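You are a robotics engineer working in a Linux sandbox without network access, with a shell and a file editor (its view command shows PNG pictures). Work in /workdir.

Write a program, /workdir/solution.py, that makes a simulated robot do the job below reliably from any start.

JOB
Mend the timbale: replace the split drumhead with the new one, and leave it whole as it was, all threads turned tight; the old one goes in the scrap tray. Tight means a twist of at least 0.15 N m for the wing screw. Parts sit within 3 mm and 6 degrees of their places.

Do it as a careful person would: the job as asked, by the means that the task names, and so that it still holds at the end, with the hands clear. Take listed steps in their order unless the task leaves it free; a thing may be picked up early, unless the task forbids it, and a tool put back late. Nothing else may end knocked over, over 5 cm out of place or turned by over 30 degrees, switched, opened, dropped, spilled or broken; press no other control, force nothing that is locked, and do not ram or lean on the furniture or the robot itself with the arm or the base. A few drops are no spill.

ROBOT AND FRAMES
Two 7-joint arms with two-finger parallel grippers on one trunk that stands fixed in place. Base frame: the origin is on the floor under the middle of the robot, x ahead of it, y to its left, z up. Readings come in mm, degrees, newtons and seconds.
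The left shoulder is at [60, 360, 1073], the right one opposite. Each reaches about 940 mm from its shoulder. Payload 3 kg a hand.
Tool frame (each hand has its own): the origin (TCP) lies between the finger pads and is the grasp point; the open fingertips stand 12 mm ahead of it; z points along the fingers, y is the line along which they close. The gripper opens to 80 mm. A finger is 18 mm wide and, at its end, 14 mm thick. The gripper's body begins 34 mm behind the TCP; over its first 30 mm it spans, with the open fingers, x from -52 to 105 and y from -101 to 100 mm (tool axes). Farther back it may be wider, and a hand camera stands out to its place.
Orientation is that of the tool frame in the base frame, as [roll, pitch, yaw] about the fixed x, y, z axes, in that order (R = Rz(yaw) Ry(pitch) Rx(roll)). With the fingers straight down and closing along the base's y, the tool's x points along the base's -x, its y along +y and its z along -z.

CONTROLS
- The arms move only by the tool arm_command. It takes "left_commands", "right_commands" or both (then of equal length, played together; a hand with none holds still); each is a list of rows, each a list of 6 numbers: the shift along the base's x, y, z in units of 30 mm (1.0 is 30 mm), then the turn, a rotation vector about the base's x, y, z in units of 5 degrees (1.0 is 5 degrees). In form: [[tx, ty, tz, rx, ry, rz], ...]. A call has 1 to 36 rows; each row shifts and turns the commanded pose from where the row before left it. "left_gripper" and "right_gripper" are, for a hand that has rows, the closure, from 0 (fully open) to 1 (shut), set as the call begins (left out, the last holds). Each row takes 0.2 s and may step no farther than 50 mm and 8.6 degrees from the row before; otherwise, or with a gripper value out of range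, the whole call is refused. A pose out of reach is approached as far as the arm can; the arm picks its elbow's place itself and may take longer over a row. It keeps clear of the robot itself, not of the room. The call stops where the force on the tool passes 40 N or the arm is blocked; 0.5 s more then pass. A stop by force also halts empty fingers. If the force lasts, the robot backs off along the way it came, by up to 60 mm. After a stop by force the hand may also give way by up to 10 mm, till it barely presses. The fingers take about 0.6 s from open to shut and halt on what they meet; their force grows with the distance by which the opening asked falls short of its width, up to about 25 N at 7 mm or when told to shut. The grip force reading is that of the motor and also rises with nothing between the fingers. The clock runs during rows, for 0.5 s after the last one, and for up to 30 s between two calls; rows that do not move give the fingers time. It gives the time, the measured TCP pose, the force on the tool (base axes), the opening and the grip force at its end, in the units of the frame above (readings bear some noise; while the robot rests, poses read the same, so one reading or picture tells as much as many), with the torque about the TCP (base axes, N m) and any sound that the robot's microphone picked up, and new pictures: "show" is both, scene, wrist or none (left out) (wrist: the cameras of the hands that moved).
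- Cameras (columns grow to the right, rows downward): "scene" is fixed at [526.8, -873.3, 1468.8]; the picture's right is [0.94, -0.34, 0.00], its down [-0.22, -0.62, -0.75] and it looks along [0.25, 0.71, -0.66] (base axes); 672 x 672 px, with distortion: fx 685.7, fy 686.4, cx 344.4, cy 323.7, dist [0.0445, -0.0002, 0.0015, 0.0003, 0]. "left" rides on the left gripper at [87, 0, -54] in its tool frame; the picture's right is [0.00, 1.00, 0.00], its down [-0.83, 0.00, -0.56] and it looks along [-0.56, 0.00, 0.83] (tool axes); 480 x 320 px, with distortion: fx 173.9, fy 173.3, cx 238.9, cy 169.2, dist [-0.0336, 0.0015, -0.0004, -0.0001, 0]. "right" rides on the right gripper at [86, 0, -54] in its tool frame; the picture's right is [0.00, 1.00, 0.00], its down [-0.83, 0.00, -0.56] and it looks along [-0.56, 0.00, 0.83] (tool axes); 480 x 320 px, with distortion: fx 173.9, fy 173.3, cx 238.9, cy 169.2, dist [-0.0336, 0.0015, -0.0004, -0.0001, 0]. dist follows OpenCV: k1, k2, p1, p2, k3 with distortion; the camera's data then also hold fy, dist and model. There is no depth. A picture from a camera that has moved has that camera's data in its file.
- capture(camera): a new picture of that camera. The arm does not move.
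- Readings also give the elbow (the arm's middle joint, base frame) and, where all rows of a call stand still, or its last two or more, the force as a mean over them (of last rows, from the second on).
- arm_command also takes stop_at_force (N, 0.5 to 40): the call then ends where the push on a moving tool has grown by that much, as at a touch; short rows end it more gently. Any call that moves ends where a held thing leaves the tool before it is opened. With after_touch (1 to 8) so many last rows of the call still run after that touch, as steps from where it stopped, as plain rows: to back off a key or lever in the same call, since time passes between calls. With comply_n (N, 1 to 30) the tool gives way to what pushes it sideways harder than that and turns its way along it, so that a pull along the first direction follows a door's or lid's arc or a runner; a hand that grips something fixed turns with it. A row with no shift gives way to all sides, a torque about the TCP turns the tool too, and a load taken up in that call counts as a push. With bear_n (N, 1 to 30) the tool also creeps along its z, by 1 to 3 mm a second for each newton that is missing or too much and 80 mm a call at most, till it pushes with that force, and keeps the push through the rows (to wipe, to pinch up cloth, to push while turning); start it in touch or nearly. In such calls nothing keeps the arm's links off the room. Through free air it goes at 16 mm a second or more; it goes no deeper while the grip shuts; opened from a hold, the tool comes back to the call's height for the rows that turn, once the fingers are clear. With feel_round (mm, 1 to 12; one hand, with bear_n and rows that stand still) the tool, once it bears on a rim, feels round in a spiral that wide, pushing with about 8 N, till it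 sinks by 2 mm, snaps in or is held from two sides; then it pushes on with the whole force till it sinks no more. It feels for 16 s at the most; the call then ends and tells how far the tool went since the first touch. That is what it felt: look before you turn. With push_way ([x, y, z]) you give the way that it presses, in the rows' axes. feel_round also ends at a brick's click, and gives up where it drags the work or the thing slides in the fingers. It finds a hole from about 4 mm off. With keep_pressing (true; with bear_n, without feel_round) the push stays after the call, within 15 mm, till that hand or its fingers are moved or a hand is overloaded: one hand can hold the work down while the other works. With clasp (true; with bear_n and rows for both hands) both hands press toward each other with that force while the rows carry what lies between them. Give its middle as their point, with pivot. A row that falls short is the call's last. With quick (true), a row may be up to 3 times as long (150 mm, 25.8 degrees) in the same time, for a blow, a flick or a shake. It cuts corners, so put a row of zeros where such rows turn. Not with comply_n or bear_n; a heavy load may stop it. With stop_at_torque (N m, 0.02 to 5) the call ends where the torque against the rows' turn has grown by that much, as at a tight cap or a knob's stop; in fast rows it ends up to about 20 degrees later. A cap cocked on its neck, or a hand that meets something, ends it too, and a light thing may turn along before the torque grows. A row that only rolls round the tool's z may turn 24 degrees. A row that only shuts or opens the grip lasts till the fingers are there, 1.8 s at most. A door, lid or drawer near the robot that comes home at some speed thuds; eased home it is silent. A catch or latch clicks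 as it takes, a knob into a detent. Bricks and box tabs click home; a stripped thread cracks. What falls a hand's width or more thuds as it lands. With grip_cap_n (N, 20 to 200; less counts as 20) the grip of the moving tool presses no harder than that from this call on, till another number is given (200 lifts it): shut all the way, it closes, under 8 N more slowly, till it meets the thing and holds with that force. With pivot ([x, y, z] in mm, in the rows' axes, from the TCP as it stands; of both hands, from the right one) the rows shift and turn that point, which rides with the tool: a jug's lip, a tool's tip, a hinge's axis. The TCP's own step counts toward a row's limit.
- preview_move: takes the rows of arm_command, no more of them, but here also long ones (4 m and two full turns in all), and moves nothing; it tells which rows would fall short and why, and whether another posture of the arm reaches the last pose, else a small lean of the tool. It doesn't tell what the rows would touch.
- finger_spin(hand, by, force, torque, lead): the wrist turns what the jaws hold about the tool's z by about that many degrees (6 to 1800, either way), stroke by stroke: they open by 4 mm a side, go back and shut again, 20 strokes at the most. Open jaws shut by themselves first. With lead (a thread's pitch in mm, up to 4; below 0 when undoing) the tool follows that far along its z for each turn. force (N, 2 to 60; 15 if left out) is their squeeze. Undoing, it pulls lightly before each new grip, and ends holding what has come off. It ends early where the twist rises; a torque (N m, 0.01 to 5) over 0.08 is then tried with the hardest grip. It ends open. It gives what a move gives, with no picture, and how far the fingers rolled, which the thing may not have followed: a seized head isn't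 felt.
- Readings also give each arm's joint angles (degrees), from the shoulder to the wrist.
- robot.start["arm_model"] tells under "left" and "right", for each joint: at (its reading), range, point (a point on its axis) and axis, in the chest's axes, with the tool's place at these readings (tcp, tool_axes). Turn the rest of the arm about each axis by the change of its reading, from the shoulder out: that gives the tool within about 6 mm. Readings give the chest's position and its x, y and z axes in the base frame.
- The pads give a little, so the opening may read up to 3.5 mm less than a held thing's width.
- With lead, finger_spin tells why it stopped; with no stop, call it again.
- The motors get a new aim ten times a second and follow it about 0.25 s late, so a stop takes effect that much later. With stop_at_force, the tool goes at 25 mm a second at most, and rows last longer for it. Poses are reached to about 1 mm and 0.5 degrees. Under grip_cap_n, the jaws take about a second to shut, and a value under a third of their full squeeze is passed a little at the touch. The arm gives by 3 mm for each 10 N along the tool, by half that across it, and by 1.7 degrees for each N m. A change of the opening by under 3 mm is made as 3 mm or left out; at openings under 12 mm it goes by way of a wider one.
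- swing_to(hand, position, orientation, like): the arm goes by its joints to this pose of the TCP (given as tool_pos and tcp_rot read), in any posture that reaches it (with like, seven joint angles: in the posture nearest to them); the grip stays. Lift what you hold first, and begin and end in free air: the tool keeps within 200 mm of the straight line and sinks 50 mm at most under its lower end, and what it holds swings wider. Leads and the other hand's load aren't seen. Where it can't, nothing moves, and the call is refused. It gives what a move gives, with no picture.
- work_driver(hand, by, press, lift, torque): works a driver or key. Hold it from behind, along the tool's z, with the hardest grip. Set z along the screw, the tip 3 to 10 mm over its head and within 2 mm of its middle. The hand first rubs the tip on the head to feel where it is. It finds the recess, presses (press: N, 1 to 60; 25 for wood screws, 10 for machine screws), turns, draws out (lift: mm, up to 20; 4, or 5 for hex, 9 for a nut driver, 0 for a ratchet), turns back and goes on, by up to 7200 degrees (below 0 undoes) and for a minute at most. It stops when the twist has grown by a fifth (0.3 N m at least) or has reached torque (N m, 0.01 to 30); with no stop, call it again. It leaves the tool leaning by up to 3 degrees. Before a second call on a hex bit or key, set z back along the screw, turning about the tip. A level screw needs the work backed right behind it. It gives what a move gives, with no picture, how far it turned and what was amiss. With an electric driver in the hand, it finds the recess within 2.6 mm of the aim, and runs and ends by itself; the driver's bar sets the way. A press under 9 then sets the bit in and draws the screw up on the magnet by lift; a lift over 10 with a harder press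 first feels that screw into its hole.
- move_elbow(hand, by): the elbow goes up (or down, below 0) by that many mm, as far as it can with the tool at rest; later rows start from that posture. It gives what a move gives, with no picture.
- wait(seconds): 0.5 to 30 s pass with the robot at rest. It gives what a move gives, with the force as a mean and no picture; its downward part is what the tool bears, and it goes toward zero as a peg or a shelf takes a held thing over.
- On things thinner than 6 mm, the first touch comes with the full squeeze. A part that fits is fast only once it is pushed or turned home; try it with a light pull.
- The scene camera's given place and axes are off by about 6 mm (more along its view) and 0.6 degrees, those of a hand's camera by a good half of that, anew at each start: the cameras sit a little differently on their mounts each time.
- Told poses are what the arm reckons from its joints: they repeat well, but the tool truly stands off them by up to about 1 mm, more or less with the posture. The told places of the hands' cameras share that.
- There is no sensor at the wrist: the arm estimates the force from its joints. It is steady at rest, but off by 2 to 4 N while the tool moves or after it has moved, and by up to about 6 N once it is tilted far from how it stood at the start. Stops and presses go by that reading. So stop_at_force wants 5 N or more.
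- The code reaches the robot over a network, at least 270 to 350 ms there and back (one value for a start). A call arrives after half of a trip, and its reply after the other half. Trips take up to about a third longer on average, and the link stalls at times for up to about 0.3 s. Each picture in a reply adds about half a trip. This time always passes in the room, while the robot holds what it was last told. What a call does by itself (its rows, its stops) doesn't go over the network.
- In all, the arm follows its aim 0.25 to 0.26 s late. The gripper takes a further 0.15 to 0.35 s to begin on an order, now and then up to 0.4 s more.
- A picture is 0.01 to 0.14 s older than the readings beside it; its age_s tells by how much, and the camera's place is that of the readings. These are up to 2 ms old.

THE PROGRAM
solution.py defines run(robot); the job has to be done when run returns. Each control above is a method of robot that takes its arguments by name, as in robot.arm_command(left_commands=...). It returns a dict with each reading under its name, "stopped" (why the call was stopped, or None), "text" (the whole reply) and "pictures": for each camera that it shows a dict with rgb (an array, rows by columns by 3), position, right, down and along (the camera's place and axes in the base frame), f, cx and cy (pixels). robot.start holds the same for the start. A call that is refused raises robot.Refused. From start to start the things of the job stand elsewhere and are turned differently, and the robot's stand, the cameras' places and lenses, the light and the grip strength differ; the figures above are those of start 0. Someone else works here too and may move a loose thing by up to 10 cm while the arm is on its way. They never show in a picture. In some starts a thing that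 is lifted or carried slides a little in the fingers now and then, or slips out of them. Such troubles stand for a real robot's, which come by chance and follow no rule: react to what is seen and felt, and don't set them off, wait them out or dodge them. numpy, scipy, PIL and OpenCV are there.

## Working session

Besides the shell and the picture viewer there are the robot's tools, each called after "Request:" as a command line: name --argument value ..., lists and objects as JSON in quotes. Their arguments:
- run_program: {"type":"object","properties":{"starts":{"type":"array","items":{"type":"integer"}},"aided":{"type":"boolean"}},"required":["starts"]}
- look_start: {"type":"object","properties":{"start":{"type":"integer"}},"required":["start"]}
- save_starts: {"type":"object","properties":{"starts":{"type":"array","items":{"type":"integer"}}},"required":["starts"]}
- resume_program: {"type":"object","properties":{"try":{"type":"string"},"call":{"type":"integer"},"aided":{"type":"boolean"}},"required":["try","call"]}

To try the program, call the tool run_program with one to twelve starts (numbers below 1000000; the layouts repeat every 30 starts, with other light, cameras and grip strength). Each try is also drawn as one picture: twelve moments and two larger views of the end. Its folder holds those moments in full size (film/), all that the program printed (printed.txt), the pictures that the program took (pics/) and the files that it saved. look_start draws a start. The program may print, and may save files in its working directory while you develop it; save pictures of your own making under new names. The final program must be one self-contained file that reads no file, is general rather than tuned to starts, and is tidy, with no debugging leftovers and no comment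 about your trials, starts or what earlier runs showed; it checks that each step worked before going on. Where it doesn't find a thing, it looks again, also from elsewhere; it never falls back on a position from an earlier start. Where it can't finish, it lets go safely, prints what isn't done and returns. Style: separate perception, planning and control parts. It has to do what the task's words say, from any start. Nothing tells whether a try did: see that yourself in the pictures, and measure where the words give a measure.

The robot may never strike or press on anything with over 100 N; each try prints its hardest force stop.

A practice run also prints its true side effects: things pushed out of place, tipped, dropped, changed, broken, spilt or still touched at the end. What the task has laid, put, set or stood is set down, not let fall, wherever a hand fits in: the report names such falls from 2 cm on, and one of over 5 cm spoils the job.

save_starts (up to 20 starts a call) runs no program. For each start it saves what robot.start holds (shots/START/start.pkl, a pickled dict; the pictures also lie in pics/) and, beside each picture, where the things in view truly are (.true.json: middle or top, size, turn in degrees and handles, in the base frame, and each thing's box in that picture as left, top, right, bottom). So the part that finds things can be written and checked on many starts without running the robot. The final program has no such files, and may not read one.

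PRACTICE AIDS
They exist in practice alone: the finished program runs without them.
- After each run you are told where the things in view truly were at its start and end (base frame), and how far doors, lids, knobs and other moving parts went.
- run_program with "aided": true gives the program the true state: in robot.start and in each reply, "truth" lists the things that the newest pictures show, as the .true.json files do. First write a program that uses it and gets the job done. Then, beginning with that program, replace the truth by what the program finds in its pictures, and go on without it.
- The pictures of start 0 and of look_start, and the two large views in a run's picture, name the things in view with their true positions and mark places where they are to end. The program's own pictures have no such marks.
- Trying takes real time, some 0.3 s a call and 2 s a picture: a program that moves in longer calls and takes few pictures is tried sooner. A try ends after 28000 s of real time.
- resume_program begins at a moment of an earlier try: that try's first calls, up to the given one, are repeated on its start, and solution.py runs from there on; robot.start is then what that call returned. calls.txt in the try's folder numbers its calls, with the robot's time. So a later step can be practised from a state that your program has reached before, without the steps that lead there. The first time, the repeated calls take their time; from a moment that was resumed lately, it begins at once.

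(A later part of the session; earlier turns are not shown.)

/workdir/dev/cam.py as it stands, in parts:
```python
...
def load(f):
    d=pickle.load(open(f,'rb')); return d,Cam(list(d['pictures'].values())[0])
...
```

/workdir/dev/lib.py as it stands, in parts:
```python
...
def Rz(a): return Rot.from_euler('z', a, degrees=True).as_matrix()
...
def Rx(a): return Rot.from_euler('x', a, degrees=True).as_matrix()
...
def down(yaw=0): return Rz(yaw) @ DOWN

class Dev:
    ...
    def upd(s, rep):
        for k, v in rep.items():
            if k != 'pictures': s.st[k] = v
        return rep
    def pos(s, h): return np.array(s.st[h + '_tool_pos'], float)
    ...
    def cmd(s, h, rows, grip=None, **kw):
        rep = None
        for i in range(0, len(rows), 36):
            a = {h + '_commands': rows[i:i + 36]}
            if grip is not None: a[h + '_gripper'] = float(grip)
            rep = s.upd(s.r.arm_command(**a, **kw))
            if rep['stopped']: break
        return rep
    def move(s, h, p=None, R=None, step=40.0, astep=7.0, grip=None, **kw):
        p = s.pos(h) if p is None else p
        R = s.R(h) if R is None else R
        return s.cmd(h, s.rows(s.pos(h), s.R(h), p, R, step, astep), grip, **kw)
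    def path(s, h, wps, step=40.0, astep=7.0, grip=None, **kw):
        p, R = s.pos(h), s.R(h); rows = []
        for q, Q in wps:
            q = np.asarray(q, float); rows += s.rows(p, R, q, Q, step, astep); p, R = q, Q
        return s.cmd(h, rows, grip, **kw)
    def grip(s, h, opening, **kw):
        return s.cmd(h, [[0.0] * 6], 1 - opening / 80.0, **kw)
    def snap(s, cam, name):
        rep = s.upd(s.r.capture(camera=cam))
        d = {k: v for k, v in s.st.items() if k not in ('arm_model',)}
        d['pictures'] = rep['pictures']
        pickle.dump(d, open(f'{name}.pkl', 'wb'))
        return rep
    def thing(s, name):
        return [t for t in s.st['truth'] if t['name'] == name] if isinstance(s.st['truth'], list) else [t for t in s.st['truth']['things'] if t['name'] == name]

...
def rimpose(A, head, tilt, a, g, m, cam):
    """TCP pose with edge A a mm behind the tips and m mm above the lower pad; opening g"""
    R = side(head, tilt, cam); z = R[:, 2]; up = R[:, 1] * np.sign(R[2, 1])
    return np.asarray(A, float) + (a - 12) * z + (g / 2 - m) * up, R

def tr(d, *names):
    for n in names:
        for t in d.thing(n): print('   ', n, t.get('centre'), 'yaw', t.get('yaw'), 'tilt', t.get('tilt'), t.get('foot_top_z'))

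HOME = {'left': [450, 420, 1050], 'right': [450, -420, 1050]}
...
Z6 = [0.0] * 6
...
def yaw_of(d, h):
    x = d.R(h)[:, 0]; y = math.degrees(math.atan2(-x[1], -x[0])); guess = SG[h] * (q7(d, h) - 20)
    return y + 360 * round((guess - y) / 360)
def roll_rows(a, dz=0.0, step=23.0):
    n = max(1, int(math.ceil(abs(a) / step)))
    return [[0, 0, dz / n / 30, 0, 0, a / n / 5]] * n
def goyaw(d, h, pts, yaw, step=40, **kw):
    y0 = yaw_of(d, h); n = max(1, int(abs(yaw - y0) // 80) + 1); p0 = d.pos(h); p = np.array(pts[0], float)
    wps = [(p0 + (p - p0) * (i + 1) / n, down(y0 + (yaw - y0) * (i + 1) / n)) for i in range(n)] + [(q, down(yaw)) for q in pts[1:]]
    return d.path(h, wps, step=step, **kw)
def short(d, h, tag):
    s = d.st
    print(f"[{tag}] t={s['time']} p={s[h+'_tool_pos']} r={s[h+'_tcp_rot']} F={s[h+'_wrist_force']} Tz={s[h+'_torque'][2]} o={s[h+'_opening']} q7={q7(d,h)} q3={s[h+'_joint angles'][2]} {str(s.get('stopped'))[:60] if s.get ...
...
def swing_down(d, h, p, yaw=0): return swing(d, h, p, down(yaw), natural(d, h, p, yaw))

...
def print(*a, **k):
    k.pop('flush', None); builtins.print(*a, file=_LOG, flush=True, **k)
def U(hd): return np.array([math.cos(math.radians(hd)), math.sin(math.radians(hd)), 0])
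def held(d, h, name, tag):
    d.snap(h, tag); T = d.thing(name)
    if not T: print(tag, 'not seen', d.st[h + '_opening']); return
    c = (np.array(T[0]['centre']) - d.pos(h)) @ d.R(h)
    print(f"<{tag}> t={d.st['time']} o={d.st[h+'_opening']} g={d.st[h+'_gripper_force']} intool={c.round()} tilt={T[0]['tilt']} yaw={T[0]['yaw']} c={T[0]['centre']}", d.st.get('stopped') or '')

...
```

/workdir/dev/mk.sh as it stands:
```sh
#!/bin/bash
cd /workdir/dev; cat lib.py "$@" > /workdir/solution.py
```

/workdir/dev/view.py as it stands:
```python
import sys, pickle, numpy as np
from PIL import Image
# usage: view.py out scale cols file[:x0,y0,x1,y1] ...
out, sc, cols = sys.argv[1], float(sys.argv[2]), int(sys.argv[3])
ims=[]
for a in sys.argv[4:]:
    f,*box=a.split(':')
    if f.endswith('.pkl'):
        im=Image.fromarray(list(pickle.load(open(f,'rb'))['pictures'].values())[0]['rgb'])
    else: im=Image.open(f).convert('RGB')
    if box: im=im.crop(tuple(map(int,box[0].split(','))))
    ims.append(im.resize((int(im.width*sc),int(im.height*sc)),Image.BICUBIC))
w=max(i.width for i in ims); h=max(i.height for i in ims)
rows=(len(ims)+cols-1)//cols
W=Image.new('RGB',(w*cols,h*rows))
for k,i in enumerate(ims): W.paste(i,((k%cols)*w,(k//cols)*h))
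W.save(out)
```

View /tmp/a.png

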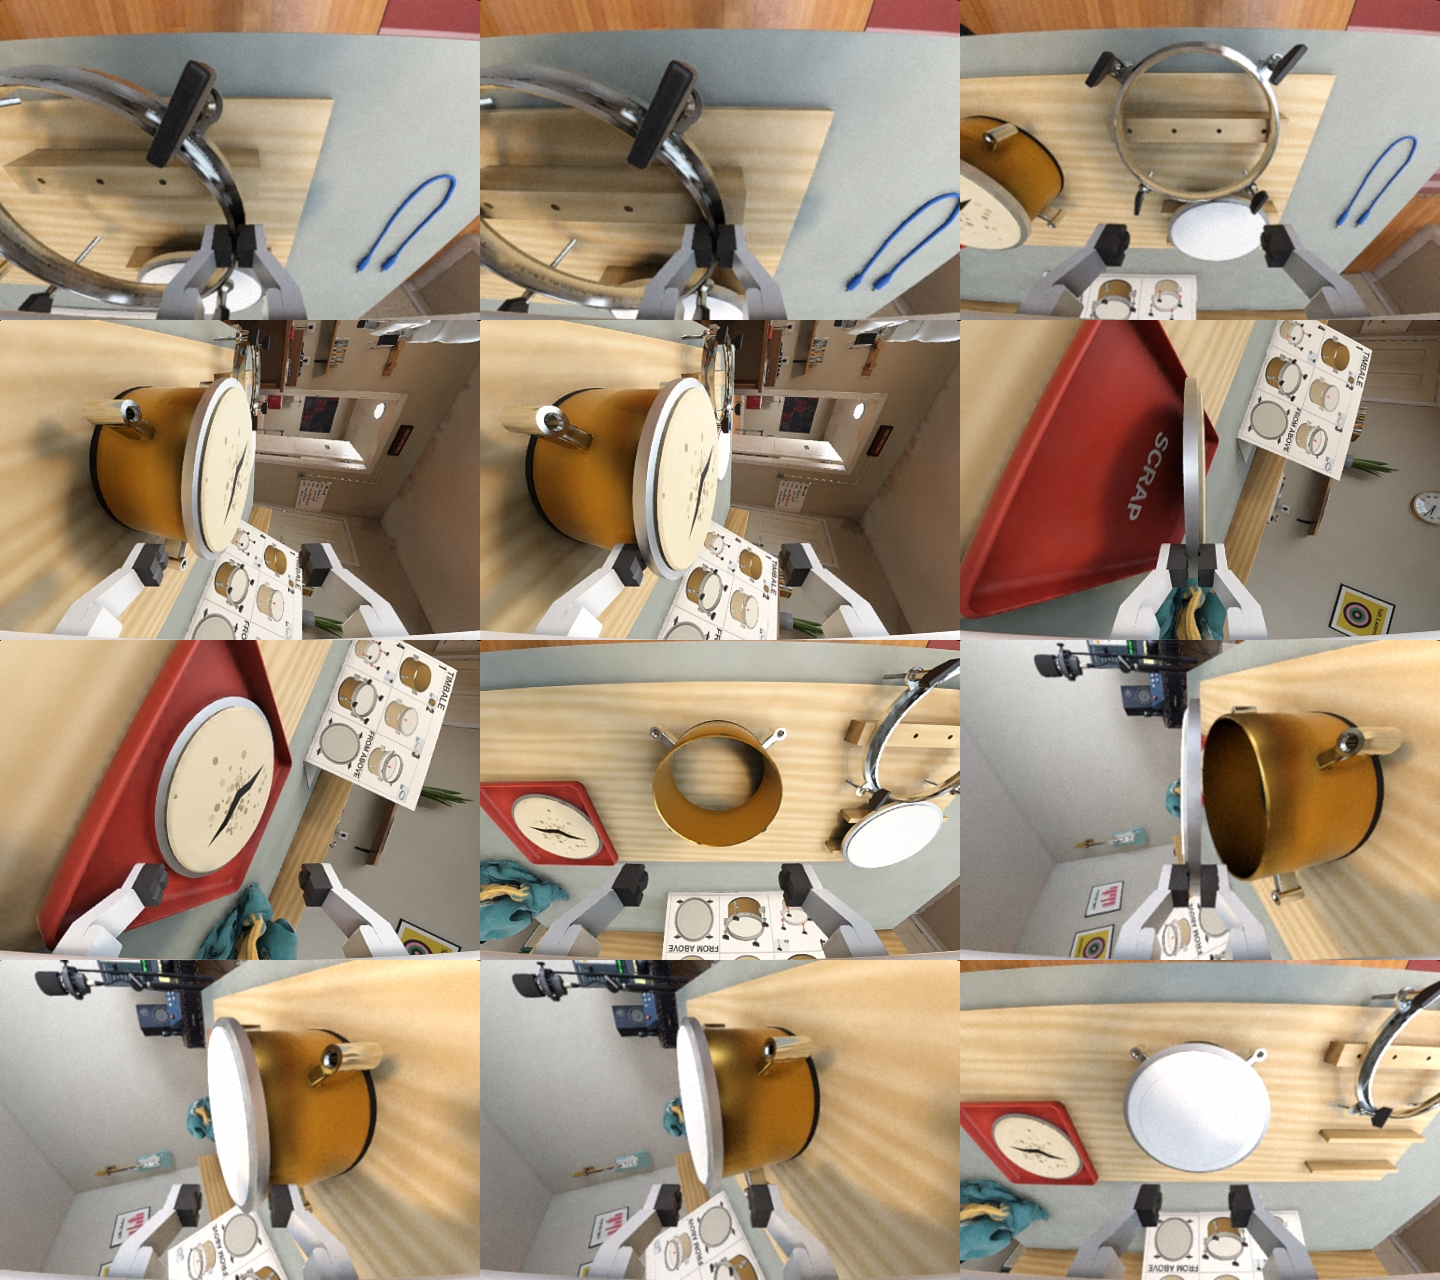

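```bash
cd /workdir; cat > dev/tt.py <<'E'
import sys,pickle,glob
run,name=sys.argv[1],sys.argv[2]
L=[]
for f in glob.glob(run+'/*.pkl'):
    d=pickle.load(open(f,'rb'))
    if 'truth' in d: L.append((d['time'],f.split('/')[-1][:-4],[(t.get('centre'),t.get('yaw'),t.get('tilt')) for t in d['truth'] if t['name']==name]))
last=None
for t,f,x in sorted(L):
    if x and x!=last: print(t,f,str(x).replace('.0','')); last=x
E
python3 dev/tt.py runs/011_start0 'drum hoop'; ls runs/011_start0/film
```

```text
612.6 a [([714, -130, 911], -89, 6)]
618.8 over [([652, 155, 816], -89, 5)]
622.7 downp [([650, 154, 792], -89, 5)]
628.7 parked [([651, 154, 790], -89, 0)]
697.3 nhook [([651, 155, 790], -89, 0)]
702.7 nlow [([650, 157, 790], -88, 0)]
706.3 ndone [([645, 171, 788], -85, 5)]
711.1 seated [([645, 171, 787], -85, 2)]
00_0s.png
01_31s.png
02_72s.png
03_105s.png
04_133s.png
05_177s.png
06_240s.png
07_306s.png
08_386s.png
09_481s.png
10_613s.png
11_712s.png
```

View /workdir/runs/011_start0/film.png

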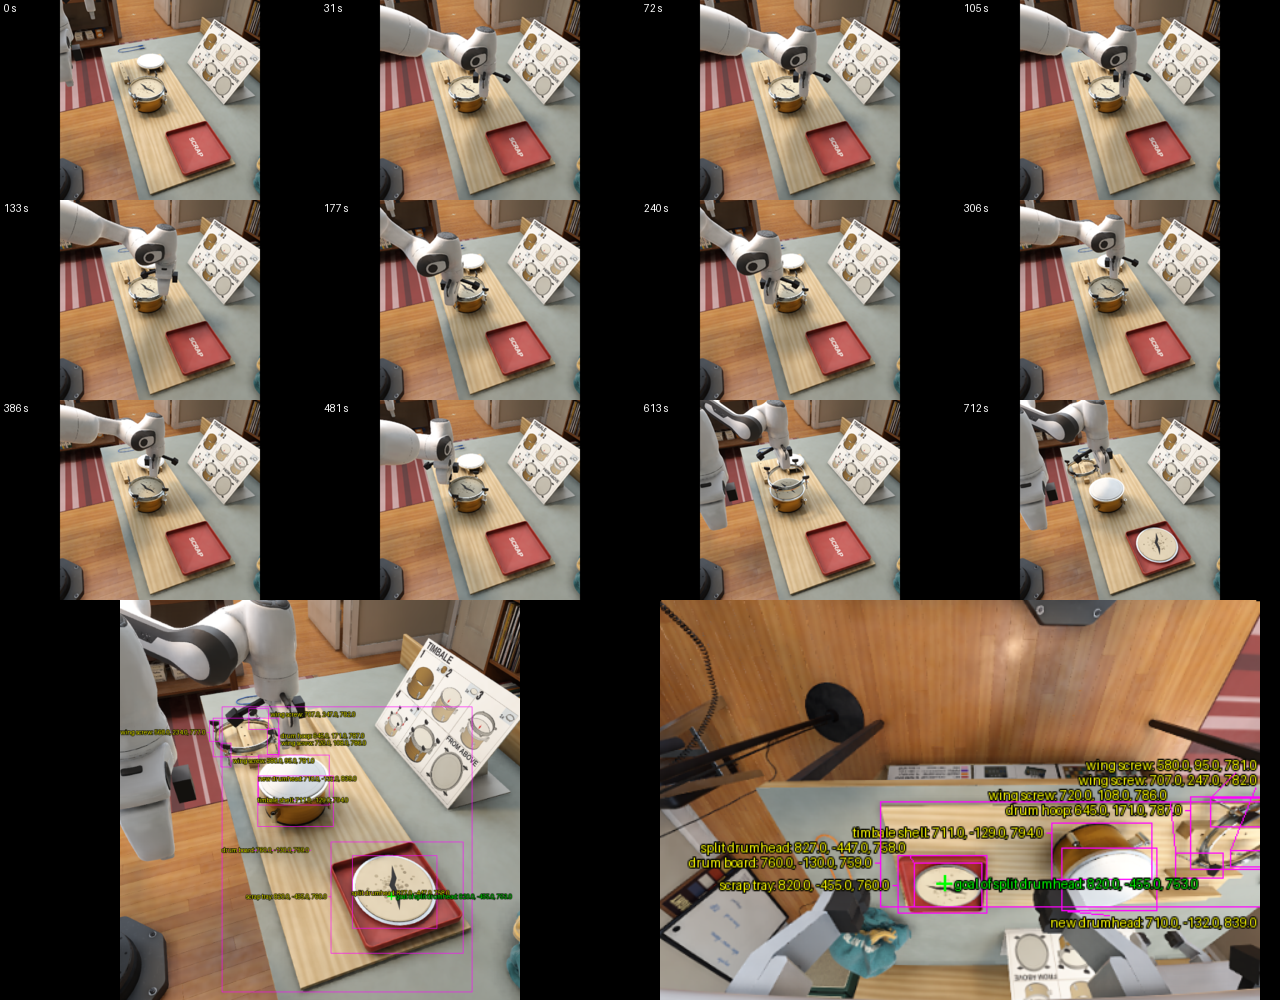

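```bash
cd /workdir; grep -n -E " 69[0-5]\." runs/011_start0/calls.txt; cat > dev/e9.py <<'E'
def run(robot):
    d = Dev(robot); y0 = -130; S = np.array([711, -129, 0.]); h = 'left'; depth = 3.0
    hd = -110; u = U(hd); b = 14; cb, sb = math.cos(math.radians(b)), math.sin(math.radians(b))
    z = u*cb - [0, 0, sb]; n = u*sb + [0, 0, cb]
    M = np.array([S[0], S[1], 839 + 72*sb/cb - 4]) + 9*u
    A = M - 84*z - 9*n
    p, R = rimpose(A, hd, b, depth, 7, 0, -1)
    d.path(h, [(p + [0, 0, 60], R), (p + [0, 0, 15], R)], step=25, astep=4); held(d, h, 'new drumhead', 'nabove')
    d.move(h, p, R, step=4); held(d, h, 'new drumhead', 'nhook'); short(d, h, 'hook')
    d.move(h, p - 7*u, R, step=2); held(d, h, 'new drumhead', 'nback'); short(d, h, 'back'); tr(d, 'timbale shell')
    d.grip(h, 80); held(d, h, 'new drumhead', 'nopen')
    p2 = d.pos(h)
    d.path(h, [(p2 - 3*u - [0, 0, 3], R), (p2 - 15*u, R), (p2 - 30*u + [0, 0, 100], R)], step=6); held(d, h, 'new drumhead', 'ndone')
    swing_down(d, h, [690, y0, 960], 0); d.snap(h, 'seated'); tr(d, 'timbale shell', 'new drumhead')
    N = np.array(d.thing('new drumhead')[0]['centre']); SS = d.thing('timbale shell')[0]
    d.move(h, [N[0], N[1], 865], down(0), grip=1)
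    d.move(h, [N[0], N[1], 845], down(0), step=1, stop_at_force=5); short(d, h, 'probe')
    d.path(h, [([N[0], N[1], 920], down(0)), ([660, y0 + 285, 910], down(0))], grip=0); d.snap(h, 'parked'); tr(d, 'drum hoop', 'wing screw')
    H = d.thing('drum hoop')[0]; c = np.array(H['centre'])
    P = np.array([c[0], c[1] + 81, 800.])
    d.path(h, [(P + [0, 0, 60], down(0)), (P + [0, 0, 20], down(0))], grip=0.7); d.move(h, P, down(0), step=5)
    d.grip(h, 0); d.move(h, P + [0, 0, 30], down(0), step=4); d.move(h, P + [0, 0, 140], down(0), step=15); held(d, h, 'drum hoop', 'hup')
    H = d.thing('drum hoop')[0]; loc = (np.array(H['centre']) - d.pos(h)) @ d.R(h)
    R = Rz(SS['yaw'] - H['yaw']) @ Rx(-H['tilt']) @ down(0)
    T = np.array([N[0], N[1], 843.]) - R @ loc
    d.path(h, [(T + [0, 0, 85], R), (T + [0, 0, 20], R)], step=20); held(d, h, 'drum hoop', 'habove'); tr(d, 'wing screw')
    d.move(h, T + [0, 0, 4], R, step=2); held(d, h, 'drum hoop', 'hnear'); tr(d, 'wing screw')
    d.move(h, T, R, step=1); short(d, h, 'hdown'); held(d, h, 'drum hoop', 'hdown')
    d.grip(h, 24); d.move(h, T + [0, 0, 50], down(0), step=10); d.move(h, [690, y0, 945], down(0), grip=0)
    d.snap(h, 'hoopon'); tr(d, 'drum hoop', 'wing screw', 'new drumhead', 'timbale shell')
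E
dev/mk.sh e9.py
```

```text
234:234 690.5 s arm_command
235:235 690.9 s capture
236:236 695.2 s arm_command
237:237 695.5 s capture
```

Request:
resume_program --try "runs/011_start0" --call 235 --aided true

```text
start 0: the program ran to its end; ended at 756 s after 33 calls; force stops 0; side effects: none; picture: runs/012_start0/film.png
truly, at the start (base frame, mm): new drumhead middle [825.0, 190.0, 784.0], turned -90.0 degrees; drum hoop middle [710.0, -130.0, 843.0], turned -90.0 degrees; wing screw middle [780.0, -200.0, 834.0], turned -90.0 degrees; wing screw middle [780.0, -60.0, 834.0], turned -90.0 degrees; wing screw middle [640.0, -60.0, 835.0], turned -90.0 degrees; wing screw middle [640.0, -200.0, 835.0], turned -90.0 degrees; split drumhead middle [710.0, -130.0, 836.0], turned -90.0 degrees; scrap tray top [820.0, -455.0, 753.0], turned -90.0 degrees; timbale shell middle [710.0, -130.0, 794.0], turned -90.0 degrees
truly, at the end (base frame, mm): new drumhead middle [710.0, -130.0, 835.0], turned -115.0 degrees; drum hoop middle [710.0, -130.0, 843.0], turned -91.0 degrees; wing screw middle [781.0, -201.0, 842.0], turned -16.0 degrees; wing screw middle [782.0, -60.0, 839.0], turned -18.0 degrees; wing screw middle [642.0, -58.0, 840.0], turned -36.0 degrees; wing screw middle [641.0, -198.0, 842.0], turned -49.0 degrees; split drumhead middle [827.0, -447.0, 758.0], turned -134.0 degrees; scrap tray top [820.0, -455.0, 753.0], turned -90.0 degrees; timbale shell middle [711.0, -129.0, 794.0], turned -91.0 degrees; drum board middle [760.0, -130.0, 759.0], turned -90.0 degrees; scrap tray middle [820.0, -455.0, 760.0], turned -90.0 degrees
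```

```bash
cd /workdir; r=$(ls -d runs/*|tail -1); cut -c1-150 $r/log.txt; python3 dev/view.py /tmp/a.png 1.5 2 $r/nback.pkl $r/hup.pkl $r/hdown.pkl $r/hoopon.pkl
```

```text
<nabove> t=695.2 o=6.4 g=24.5 intool=[ 1. -4. 93.] tilt=13 yaw=-115.0 c=[708.0, -136.0, 867.0] 
<nhook> t=697.4 o=6.4 g=25.1 intool=[ 0. -4. 93.] tilt=13 yaw=-115.0 c=[708.0, -137.0, 851.0] 
[hook] t=697.4 p=[739.2, -51.2, 870.2] r=[-104.2, -0.2, 160.1] F=[-0.5, -0.5, -1.9] Tz=0.06 o=6.4 q7=-25.5 q3=26.5 
<nback> t=699.7 o=6.4 g=24.7 intool=[ 0. -5. 93.] tilt=13 yaw=-116.0 c=[709.0, -131.0, 851.0] 
[back] t=699.7 p=[741.2, -45.2, 869.5] r=[-104.2, 0.2, 159.6] F=[-1.8, -0.8, -1.9] Tz=0.23 o=6.4 q7=-25.6 q3=26.4 
    timbale shell [711.0, -129.0, 794.0] yaw -91.0 tilt 0 [749.0, 839.0]
<nopen> t=702.5 o=80.0 g=0.0 intool=[-0. 11. 96.] tilt=0 yaw=-115.0 c=[710.0, -130.0, 835.0] 
<ndone> t=708.2 o=80.0 g=0.1 intool=[  1. 103. 149.] tilt=0 yaw=-115.0 c=[710.0, -130.0, 835.0] 
swing left [38. 62. -0. 37.  0. 81. 38.] 0.0 [38.2, 62.9, -0.7, 35.7, 0.6, 81.6, 38.0] 711.2
    timbale shell [711.0, -129.0, 794.0] yaw -91.0 tilt 0 [749.0, 839.0]
    new drumhead [710.0, -130.0, 835.0] yaw -115.0 tilt 0 [830.0, 841.0]
[probe] t=723.7 p=[706.8, -125.1, 852.9] r=[-179.5, 0.2, -179.8] F=[-0.6, 0.5, 0.6] Tz=-0.05 o=0.0 q7=37.1 q3=1.1 stopped in row 4 (left hand): the fo
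    drum hoop [651.0, 154.0, 790.0] yaw -89.0 tilt 0 [779.0, 801.0]
    wing screw [721.0, 86.0, 787.0] yaw -14.0 tilt 3 [748.0, 825.0]
    wing screw [719.0, 226.0, 786.0] yaw -22.0 tilt 4 [748.0, 825.0]
    wing screw [579.0, 223.0, 781.0] yaw -33.0 tilt 0 [744.0, 819.0]
    wing screw [582.0, 82.0, 781.0] yaw -46.0 tilt 0 [744.0, 819.0]
<hup> t=737.6 o=3.2 g=24.9 intool=[ -0. -81.  14.] tilt=1 yaw=-89.0 c=[651.0, 154.0, 927.0] 
<habove> t=743.0 o=3.2 g=25.0 intool=[ -0. -81.  13.] tilt=1 yaw=-91.0 c=[710.0, -130.0, 863.0] 
    wing screw [778.0, -201.0, 855.0] yaw -15.0 tilt 1 [817.0, 892.0]
    wing screw [780.0, -61.0, 856.0] yaw -23.0 tilt 1 [819.0, 894.0]
    wing screw [640.0, -58.0, 856.0] yaw -35.0 tilt 1 [818.0, 893.0]
    wing screw [638.0, -199.0, 854.0] yaw -48.0 tilt 1 [816.0, 892.0]
<hnear> t=746.1 o=3.2 g=24.5 intool=[ -0. -81.  13.] tilt=1 yaw=-91.0 c=[710.0, -130.0, 848.0] 
    wing screw [780.0, -201.0, 842.0] yaw -16.0 tilt 5 [804.0, 881.0]
    wing screw [782.0, -60.0, 841.0] yaw -18.0 tilt 1 [803.0, 879.0]
    wing screw [641.0, -58.0, 840.0] yaw -36.0 tilt 0 [802.0, 877.0]
    wing screw [640.0, -198.0, 842.0] yaw -49.0 tilt 4 [804.0, 881.0]
[hdown] t=748.7 p=[712.7, -48.2, 855.3] r=[-179.0, -0.1, 178.0] F=[0.9, 1.6, -0.4] Tz=-0.01 o=3.2 q7=30.2 q3=2.3 
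<hdown> t=748.7 o=3.2 g=25.4 intool=[ -0. -82.  13.] tilt=0 yaw=-91.0 c=[710.0, -130.0, 844.0] 
    drum hoop [710.0, -130.0, 843.0] yaw -91.0 tilt 0 [832.0, 853.0]
    wing screw [781.0, -201.0, 842.0] yaw -16.0 tilt 7 [803.0, 881.0]
    wing screw [782.0, -60.0, 839.0] yaw -18.0 tilt 0 [802.0, 877.0]
    wing screw [642.0, -58.0, 840.0] yaw -36.0 tilt 0 [802.0, 877.0]
    wing screw [641.0, -198.0, 842.0] yaw -49.0 tilt 6 [803.0, 881.0]
    new drumhead [710.0, -130.0, 835.0] yaw -115.0 tilt 0 [830.0, 841.0]
    timbale shell [711.0, -129.0, 794.0] yaw -91.0 tilt 0 [749.0, 839.0]
```

View /tmp/a.png

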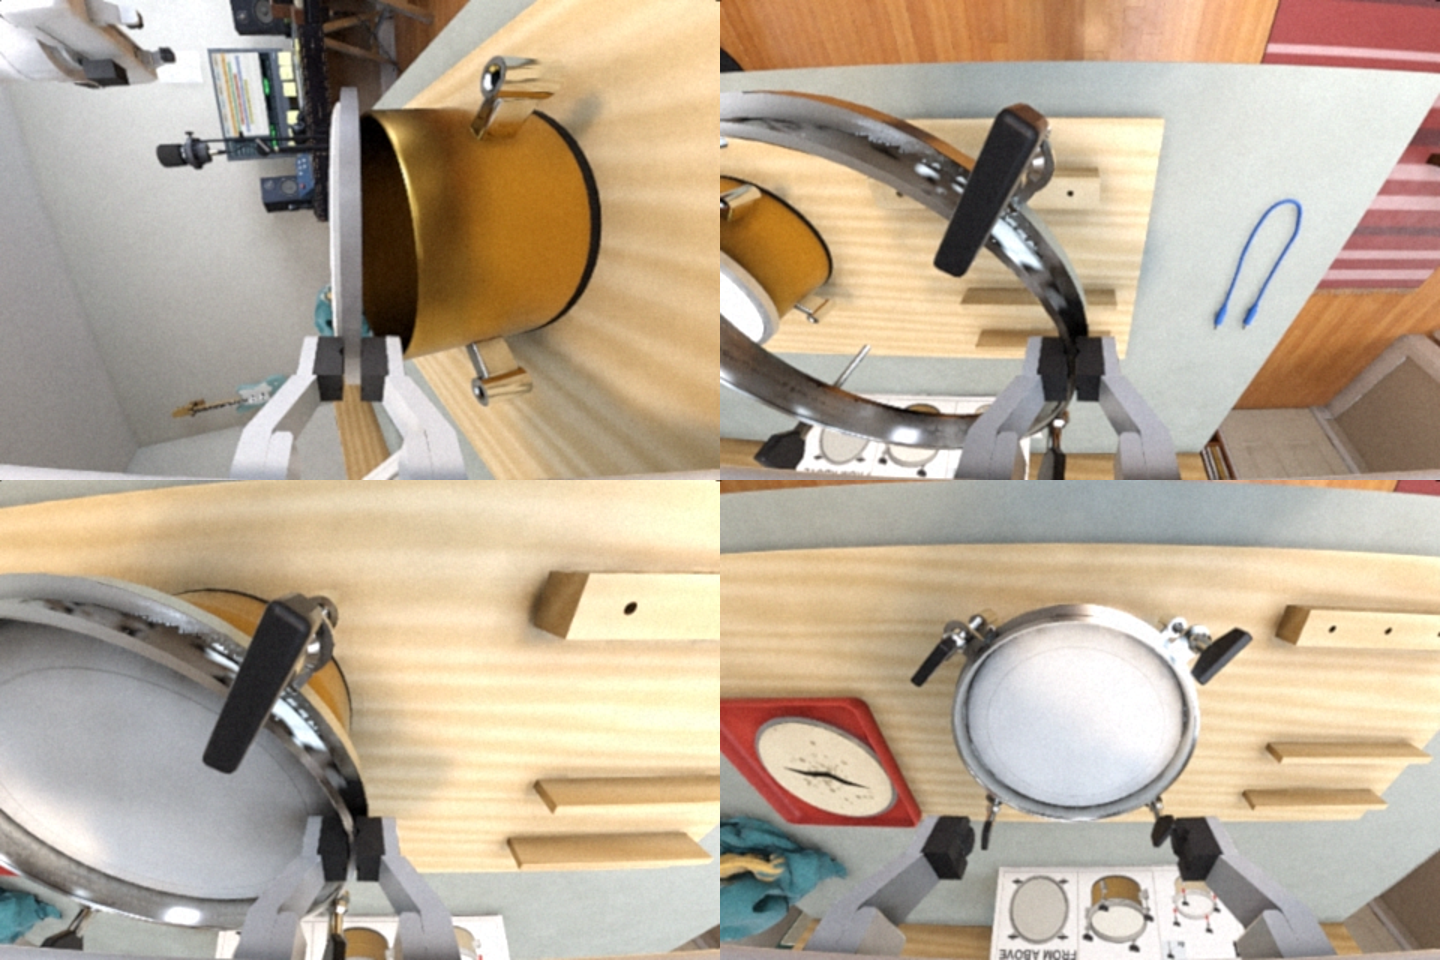

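```bash
cd /workdir; tail -1 runs/012_start0/calls.txt; cat > dev/e10.py <<'E'
def scr(d, h, L, tag):
    d.snap(h, tag); T = min(d.thing('wing screw'), key=lambda t: np.linalg.norm(np.array(t['centre'][:2]) - L[:2])); s = d.st
    print(f"<{tag}> t={s['time']} p={s[h+'_tool_pos']} yaw={yaw_of(d,h):.0f} F={s[h+'_wrist_force']} Tz={s[h+'_torque'][2]} o={s[h+'_opening']} | {T['centre'][:2]} {T['foot_top_z']} y{T['yaw']} t{T['tilt']}", str(s.get('stopped') or '')[:90], s.get('sound') or '')
    return T
def run(robot):
    d = Dev(robot); h = 'right'; S = np.array([711, -129, 0.])
    d.move('left', HOME['left'], down(0))
    swing_down(d, h, [660, -130, 960], 0)
    for k, (sx, sy) in enumerate(((1, -1), (-1, -1))):
        L = S + Rz(-1) @ [70*sx, 70*sy, 0]
        goyaw(d, h, [L + [-20, 0, 940]], 60, grip=0)
        T = scr(d, h, L, f'{k}look'); y = (T['yaw'] + 25) % 180 - 25
        goyaw(d, h, [L + [0, 0, 905]], y, grip=0.55); d.move(h, L + [0, 0, 873], down(y), step=8); scr(d, h, L, f'{k}at')
        if k == 0:
            d.grip(h, 8); scr(d, h, L, 'loose')
            d.cmd(h, roll_rows(-25 - y, 0, 12)); scr(d, h, L, 'looseturn')
        else:
            d.grip(h, 0); scr(d, h, L, 'firm')
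            d.cmd(h, [[0, 0, .03, 0, 0, 0]] + roll_rows(-25 - y, 0, 12)); scr(d, h, L, 'firmturn')
            d.grip(h, 38); scr(d, h, L, 'firmopen')
        z = 873
        for i in range(18):
            e = (L + [0, 0, z] - d.pos(h))/30
            rows = roll_rows(180 + yaw_of(d, h) - yaw_of(d, h))
            rows = [[e[0]/4, e[1]/4, e[2]/4, 0, 0, 0]]*4 + rows
            d.cmd(h, rows, 1 - 38/80)
            if i < 11:
                d.cmd(h, [Z6]*5 + roll_rows(-180, -0.4), 1.0)
            else:
                d.grip(h, 0); scr(d, h, L, f'{k}g{i}')
                d.cmd(h, roll_rows(-180, -0.4, 8), stop_at_torque=0.2)
            z -= 0.4; scr(d, h, L, f'{k}s{i}')
            if d.st['stopped'] or i >= 11 and yaw_of(d, h) > -15: break
        d.upd(robot.wait(seconds=1)); scr(d, h, L, 'wait')
        d.grip(h, 38); scr(d, h, L, 'open')
        d.move(h, d.pos(h) + [0, 0, 40])
    tr(d, 'drum hoop', 'timbale shell')
E
sed -i "s/        rep = s.upd(s.r.capture(camera=cam))/        keep = s.st.get('stopped'); rep = s.upd(s.r.capture(camera=cam)); s.st['stopped'] = keep/" dev/lib.py; dev/mk.sh e10.py
```

```text
268 755.2 s capture
```

Request:
resume_program --try "runs/012_start0" --call 268 --aided true

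```text
start 0: the program ran to its end; ended at 1058 s after 128 calls; force stops 0; side effects: none; picture: runs/013_start0/film.png
truly, at the start (base frame, mm): new drumhead middle [825.0, 190.0, 784.0], turned -90.0 degrees; drum hoop middle [710.0, -130.0, 843.0], turned -90.0 degrees; wing screw middle [780.0, -200.0, 834.0], turned -90.0 degrees; wing screw middle [780.0, -60.0, 834.0], turned -90.0 degrees; wing screw middle [640.0, -60.0, 835.0], turned -90.0 degrees; wing screw middle [640.0, -200.0, 835.0], turned -90.0 degrees; split drumhead middle [710.0, -130.0, 836.0], turned -90.0 degrees; scrap tray top [820.0, -455.0, 753.0], turned -90.0 degrees; timbale shell middle [710.0, -130.0, 794.0], turned -90.0 degrees
truly, at the end (base frame, mm): new drumhead middle [711.0, -130.0, 835.0], turned -115.0 degrees; drum hoop middle [654.0, 152.0, 790.0], turned -81.0 degrees; wing screw middle [735.0, 95.0, 786.0], turned -24.0 degrees; wing screw middle [712.0, 233.0, 786.0], turned -16.0 degrees; wing screw middle [597.0, 72.0, 787.0], turned -35.0 degrees; split drumhead middle [827.0, -447.0, 758.0], turned -134.0 degrees; scrap tray top [821.0, -455.0, 753.0], turned -90.0 degrees; timbale shell middle [711.0, -129.0, 794.0], turned -91.0 degrees; drum board middle [760.0, -130.0, 759.0], turned -90.0 degrees; scrap tray middle [821.0, -455.0, 760.0], turned -90.0 degrees; blue synth lead middle [736.0, 455.0, 742.0]
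```

```bash
cd /workdir; r=$(ls -d runs/*|tail -1); sed 's/\.0\([],]\)/\1/g' $r/log.txt | cut -c1-230
```

```text
swing right [ 21.  23.  -0. 104.  -0.  53.  21.] 0.0 [19.1, 22.9, 2.2, 104.1, -1.2, 53.2, 22] 761.1
<0look> t=763.8 p=[759.9, -200.9, 939.9] yaw=60 F=[-0.1, 1.1, 1] Tz=-0.25 o=80.0 | [735, 95] [750, 823] y-24.0 t42  
<0at> t=769.7 p=[780.3, -200.5, 873.4] yaw=-24 F=[0.7, -0.3, 1] Tz=-0.11 o=36.4 | [735, 95] [750, 823] y-24.0 t42  
<loose> t=772.0 p=[780.3, -200.5, 873.4] yaw=-24 F=[0.9, -0.5, 0.8] Tz=-0.13 o=8.8 | [735, 95] [750, 823] y-24.0 t42  
<looseturn> t=773.7 p=[780.3, -200.4, 873.4] yaw=-25 F=[0.4, -0.1, 0.9] Tz=-0.04 o=8.8 | [735, 95] [750, 823] y-24.0 t42  
<0s0> t=782.3 p=[780.1, -200.8, 872.6] yaw=-25 F=[0.6, 0.8, 1.3] Tz=-0.14 o=0.0 | [735, 95] [750, 823] y-24.0 t42  
<0s1> t=790.6 p=[779.1, -200.1, 870.9] yaw=-25 F=[0.8, 0.6, 0.8] Tz=0.0 o=0.0 | [735, 95] [750, 823] y-24.0 t42  
<0s2> t=799.0 p=[780.6, -199.8, 871.8] yaw=-26 F=[0.1, 0.5, -0.6] Tz=-0.24 o=0.0 | [735, 95] [750, 823] y-24.0 t42  
<0s3> t=807.3 p=[778.7, -200.6, 871.2] yaw=-26 F=[-0.5, 1, 0.2] Tz=-0.15 o=0.0 | [735, 95] [750, 823] y-24.0 t42  
<0s4> t=815.6 p=[780.9, -200.4, 870.2] yaw=-25 F=[-0.8, 0.7, 0.7] Tz=-0.2 o=0.0 | [735, 95] [750, 823] y-24.0 t42  
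<0s5> t=824.3 p=[779.3, -200.7, 870.5] yaw=-26 F=[-0.8, 1, -0.4] Tz=-0.13 o=0.0 | [735, 95] [750, 823] y-24.0 t42  
<0s6> t=832.6 p=[780.2, -199.1, 870.1] yaw=-26 F=[-0.2, 0.3, -0.3] Tz=-0.18 o=0.0 | [735, 95] [750, 823] y-24.0 t42  
<0s7> t=841.5 p=[779.3, -200.4, 869.3] yaw=-25 F=[0, 0.3, 0.4] Tz=0.0 o=0.0 | [735, 95] [750, 823] y-24.0 t42  
<0s8> t=850.0 p=[780, -200.9, 869] yaw=-25 F=[0.1, -0.1, -1] Tz=-0.27 o=0.0 | [735, 95] [750, 823] y-24.0 t42  
<0s9> t=858.7 p=[779.4, -200.2, 868.2] yaw=-26 F=[0.5, 1.3, 0.3] Tz=-0.05 o=0.0 | [735, 95] [750, 823] y-24.0 t42  
<0s10> t=867.0 p=[779.7, -200.6, 868.7] yaw=-26 F=[0.1, 0.6, 1.1] Tz=-0.23 o=0.0 | [735, 95] [750, 823] y-24.0 t42  
<0g11> t=873.0 p=[780, -199.5, 868.1] yaw=155 F=[-0.5, 0.4, 0.4] Tz=0.0 o=0.0 | [735, 95] [750, 823] y-24.0 t42  
<0s11> t=879.1 p=[780.5, -199.2, 868.5] yaw=-26 F=[0.2, 0.9, 0.9] Tz=-0.07 o=0.0 | [735, 95] [750, 823] y-24.0 t42  
<0g12> t=884.9 p=[778.9, -201.1, 867.7] yaw=155 F=[-0.6, 1, 0.1] Tz=-0.27 o=0.0 | [735, 95] [750, 823] y-24.0 t42  
<0s12> t=887.5 p=[778.6, -201, 867.8] yaw=118 F=[-0.9, 1.4, 0] Tz=-0.15 o=0.0 | [735, 95] [750, 823] y-24.0 t42 stopped in row 6 (right hand): the torque grew by the amount asked; the commanded pose is  
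<wait> t=890.0 p=[778.6, -201.4, 867.9] yaw=118 F=[-0.8, 1.1, -0.2] Tz=-0.14 o=0.0 | [735, 95] [750, 823] y-24.0 t42  
<open> t=892.4 p=[778.6, -201.4, 867.9] yaw=118 F=[-0.8, 1.1, -0.1] Tz=-0.13 o=38.0 | [735, 95] [750, 823] y-24.0 t42  
<1look> t=897.1 p=[619.3, -198.9, 939] yaw=60 F=[-0.1, 0.3, 0.1] Tz=-0.04 o=80.0 | [597, 72] [748, 825] y-35.0 t43  
<1at> t=903.3 p=[639.5, -197.3, 872.9] yaw=145 F=[0.4, 0.1, 1.4] Tz=-0.13 o=36.0 | [597, 72] [748, 825] y-35.0 t43  
<firm> t=905.3 p=[639.7, -197.5, 873.1] yaw=145 F=[0.4, 0.3, 1.4] Tz=-0.12 o=0.0 | [597, 72] [748, 825] y-35.0 t43  
<firmturn> t=910.1 p=[638.9, -197.4, 874.1] yaw=-25 F=[-0.2, -0.1, 1.5] Tz=-0.25 o=0.0 | [597, 72] [748, 825] y-35.0 t43  
<firmopen> t=912.3 p=[638.9, -197.7, 874] yaw=-25 F=[-0.1, -0.5, 1.2] Tz=-0.3 o=38.0 | [597, 72] [748, 825] y-35.0 t43  
<1s0> t=920.4 p=[640.9, -198.3, 872.6] yaw=-25 F=[-1.4, 0.6, 0.6] Tz=-0.11 o=0.0 | [597, 72] [748, 825] y-35.0 t43  
<1s1> t=928.8 p=[639.4, -198, 871.7] yaw=-26 F=[-0.5, -0.7, -1] Tz=-0.21 o=0.0 | [597, 72] [748, 825] y-35.0 t43  
<1s2> t=937.2 p=[639.5, -197.3, 871.2] yaw=-26 F=[-1.3, -0.5, 0.7] Tz=-0.12 o=0.0 | [597, 72] [748, 825] y-35.0 t43  
<1s3> t=945.6 p=[639.9, -197.7, 871.4] yaw=-26 F=[0.2, 2.1, 0.8] Tz=-0.1 o=0.0 | [597, 72] [748, 825] y-35.0 t43  
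<1s4> t=954.3 p=[639.7, -197.4, 870.7] yaw=-25 F=[-0.5, -0.1, 0.3] Tz=-0.16 o=0.0 | [597, 72] [748, 825] y-35.0 t43  
<1s5> t=962.5 p=[640.2, -197.7, 870.3] yaw=-25 F=[-0.8, 0.6, -0.6] Tz=-0.22 o=0.0 | [597, 72] [748, 825] y-35.0 t43  
<1s6> t=970.8 p=[639.5, -197.8, 869.9] yaw=-26 F=[0.4, 0.5, 1.5] Tz=-0.16 o=0.0 | [597, 72] [748, 825] y-35.0 t43  
<1s7> t=979.1 p=[640.3, -197.8, 869.5] yaw=-25 F=[-0.5, -0.2, 0.6] Tz=-0.21 o=0.0 | [597, 72] [748, 825] y-35.0 t43  
<1s8> t=987.6 p=[639.9, -197.9, 869.2] yaw=-25 F=[0.2, 0.2, -0.1] Tz=-0.06 o=0.0 | [597, 72] [748, 825] y-35.0 t43  
<1s9> t=996.3 p=[639.6, -197.9, 868.9] yaw=-26 F=[-0.2, 0.2, -0.2] Tz=-0.07 o=0.0 | [597, 72] [748, 825] y-35.0 t43  
<1s10> t=1004.5 p=[639.5, -198.1, 867.9] yaw=-25 F=[-0.1, 0.7, -0.1] Tz=-0.09 o=0.0 | [597, 72] [748, 825] y-35.0 t43  
<1g11> t=1010.5 p=[639.8, -197.9, 868.2] yaw=155 F=[-0.2, 1.1, 0.4] Tz=-0.12 o=0.0 | [597, 72] [748, 825] y-35.0 t43  
<1s11> t=1016.6 p=[639.7, -197.8, 868.8] yaw=-25 F=[-0.8, 0.3, 0.8] Tz=-0.23 o=0.0 | [597, 72] [748, 825] y-35.0 t43  
<1g12> t=1022.7 p=[639.8, -197.7, 868.3] yaw=155 F=[0.4, 1.2, 0] Tz=-0.18 o=0.0 | [597, 72] [748, 825] y-35.0 t43  
<1s12> t=1029.6 p=[640.2, -198, 867.9] yaw=-25 F=[-0.2, 1, -0.3] Tz=-0.23 o=0.0 | [597, 72] [748, 825] y-35.0 t43  
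<1g13> t=1035.4 p=[639.4, -197.6, 867.7] yaw=155 F=[-0.8, 1.1, 0.4] Tz=-0.13 o=0.0 | [597, 72] [748, 825] y-35.0 t43  
<1s13> t=1042.4 p=[639.5, -196.9, 868.2] yaw=-25 F=[0.7, 0.6, 0.7] Tz=-0.25 o=0.0 | [597, 72] [748, 825] y-35.0 t43  
<1g14> t=1048.3 p=[639.8, -198, 867.2] yaw=155 F=[-1.4, 0.5, -0.4] Tz=-0.29 o=0.0 | [597, 72] [748, 825] y-35.0 t43  
<1s14> t=1051.0 p=[640.2, -198.2, 866.9] yaw=129 F=[-0.9, 1.3, 0.3] Tz=-0.17 o=0.0 | [597, 72] [748, 825] y-35.0 t43 stopped in row 5 (right hand): the torque grew by the amount asked; the commanded pose is  
<wait> t=1053.5 p=[640.2, -198.4, 866.9] yaw=129 F=[-1, 1.1, 0.5] Tz=-0.14 o=0.0 | [597, 72] [748, 825] y-35.0 t43  
<open> t=1055.7 p=[640.2, -198.4, 866.9] yaw=129 F=[-1, 1.2, 0.5] Tz=-0.14 o=38.0 | [597, 72] [748, 825] y-35.0 t43  
    drum hoop [654, 152, 790] yaw -81.0 tilt 0 [779, 801]
    timbale shell [711, -129, 794] yaw -91.0 tilt 0 [749, 839]
```

```bash
cd /workdir; ls runs/013_start0/film runs/013_start0/pics | head -40; sed -n 250,270p runs/013_start0/calls.txt | tr '\n' ';'; echo; sed -n 250,268p runs/012_start0/calls.txt | tr '\n' ';'
```

```text
runs/013_start0/film:
00_691s.png
01_729s.png
02_768s.png
03_768s.png
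04_812s.png
05_854s.png
06_901s.png
07_950s.png
08_1001s.png
09_1001s.png
10_1053s.png
11_1058s.png

runs/013_start0/pics:
318_left.json
318_left.png
322_right.json
322_right.png
326_right.json
326_right.png
328_right.json
328_right.png
330_right.json
330_right.png
333_right.json
333_right.png
336_right.json
336_right.png
339_right.json
339_right.png
342_right.json
342_right.png
346_right.json
346_right.png
349_right.json
349_right.png
352_right.json
352_right.png
355_right.json
250 723.4 s arm_command;251 725.2 s arm_command;252 725.6 s capture;253 729.3 s arm_command;254 731.0 s arm_command;255 732.5 s arm_command;256 733.5 s arm_command;257 736.0 s arm_command;258 736.4 s capture;259 741.5 s arm_command;260 741.9 s capture;261 744.6 s arm_command;262 745.1 s capture;263 747.2 s arm_command;264 747.6 s capture;265 749.7 s arm_command;266 751.6 s arm_command;267 753.6 s arm_command;268 754.1 s capture;269 758.6 s arm_command;270 761.1 s swing_to;
250 723.7 s arm_command;251 725.3 s arm_command;252 725.6 s capture;253 729.5 s arm_command;254 731.2 s arm_command;255 732.7 s arm_command;256 735.1 s arm_command;257 737.6 s arm_command;258 738.0 s capture;259 743.0 s arm_command;260 743.4 s capture;261 746.1 s arm_command;262 746.6 s capture;263 748.7 s arm_command;264 749.1 s capture;265 750.8 s arm_command;266 752.7 s arm_command;267 754.7 s arm_command;268 755.2 s capture;
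```

View /workdir/runs/013_start0/film.png

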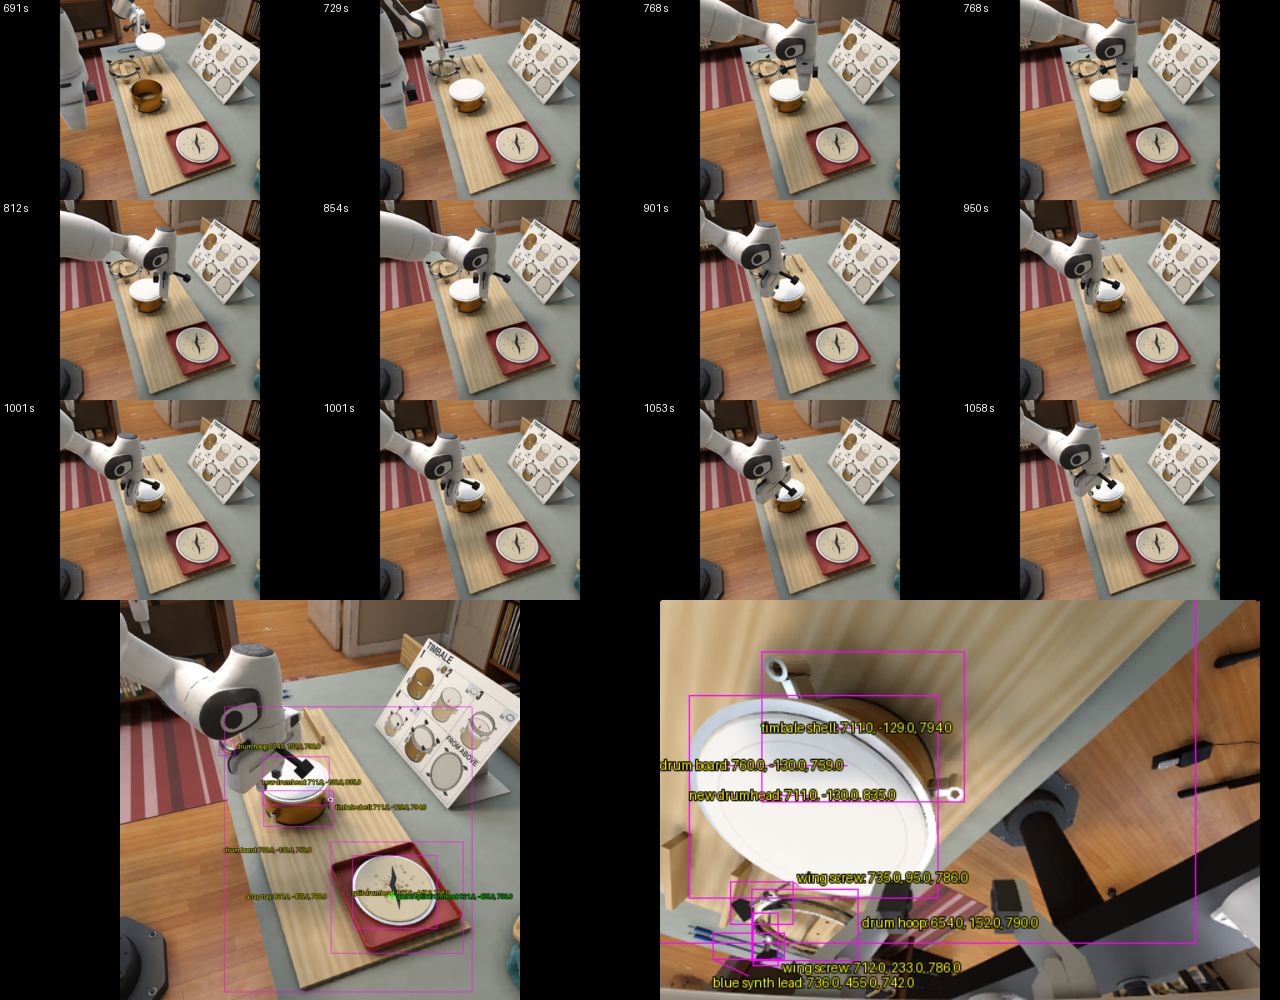

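```bash
cd /workdir; cat > dev/e11.py <<'E'
def run(robot):
    d = Dev(robot); h = 'left'; y0 = -130
    short(d, h, 'begin')
    for k in range(14):
        d.snap(h, 'p'); H = d.thing('drum hoop')[0]; c = np.array(H['centre']); print(k, c, H['yaw'], H['tilt'])
        P = np.array([c[0], c[1] + 81, 800.])
        d.path(h, [(P + [0, 0, 45], down(0)), (P + [0, 0, 20], down(0))], grip=0.7); d.move(h, P, down(0), step=5)
        d.grip(h, 0); o = d.st['left_opening']; d.move(h, P + [0, 0, 30], down(0), step=4); held(d, h, 'drum hoop', f'a{k}')
        if d.st['left_opening'] > 1:
            d.move(h, P + [0, 0, 140], down(0), step=15)
            d.move(h, P + [50, -200, 150], down(0), step=25); d.move(h, P + [0, 0, 140], down(0), step=25); held(d, h, 'drum hoop', f'b{k}')
            if d.st['left_opening'] < 1: break
            d.move(h, [650, y0 + 366, 830], down(0), step=20); d.move(h, [650, y0 + 366, 801], down(0), step=4)
        else: print('gripped', o)
        d.grip(h, 24); d.move(h, P + [0, 0, 60], down(0), step=10); d.move(h, [660, y0 + 285, 910], down(0))
E
dev/mk.sh e11.py
```

```text
(no output)
```

Request:
resume_program --try "runs/012_start0" --call 252 --aided true

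```text
start 0: the program ran to its end; ended at 1109 s after 210 calls; force stops 0; side effects: none; picture: runs/014_start0/film.png
truly, at the start (base frame, mm): new drumhead middle [825.0, 190.0, 784.0], turned -90.0 degrees; drum hoop middle [710.0, -130.0, 843.0], turned -90.0 degrees; wing screw middle [780.0, -200.0, 834.0], turned -90.0 degrees; wing screw middle [780.0, -60.0, 834.0], turned -90.0 degrees; wing screw middle [640.0, -60.0, 835.0], turned -90.0 degrees; wing screw middle [640.0, -200.0, 835.0], turned -90.0 degrees; split drumhead middle [710.0, -130.0, 836.0], turned -90.0 degrees; scrap tray top [820.0, -455.0, 753.0], turned -90.0 degrees; timbale shell middle [710.0, -130.0, 794.0], turned -90.0 degrees
truly, at the end (base frame, mm): new drumhead middle [710.0, -130.0, 835.0], turned -115.0 degrees; drum hoop middle [650.0, 154.0, 790.0], turned -99.0 degrees; wing screw middle [708.0, 74.0, 786.0], turned -17.0 degrees; wing screw middle [730.0, 211.0, 787.0], turned -24.0 degrees; wing screw middle [590.0, 235.0, 786.0], turned -41.0 degrees; wing screw middle [571.0, 95.0, 782.0], turned -55.0 degrees; split drumhead middle [827.0, -447.0, 758.0], turned -134.0 degrees; scrap tray top [820.0, -455.0, 753.0], turned -90.0 degrees; timbale shell middle [711.0, -129.0, 794.0], turned -91.0 degrees; drum board middle [760.0, -130.0, 759.0], turned -90.0 degrees; blue synth lead middle [736.0, 455.0, 742.0]; blue synth plug middle [838.0, 434.0, 745.0], turned -1.0 degrees; blue synth plug middle [838.0, 476.0, 745.0], turned 49.0 degrees
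```

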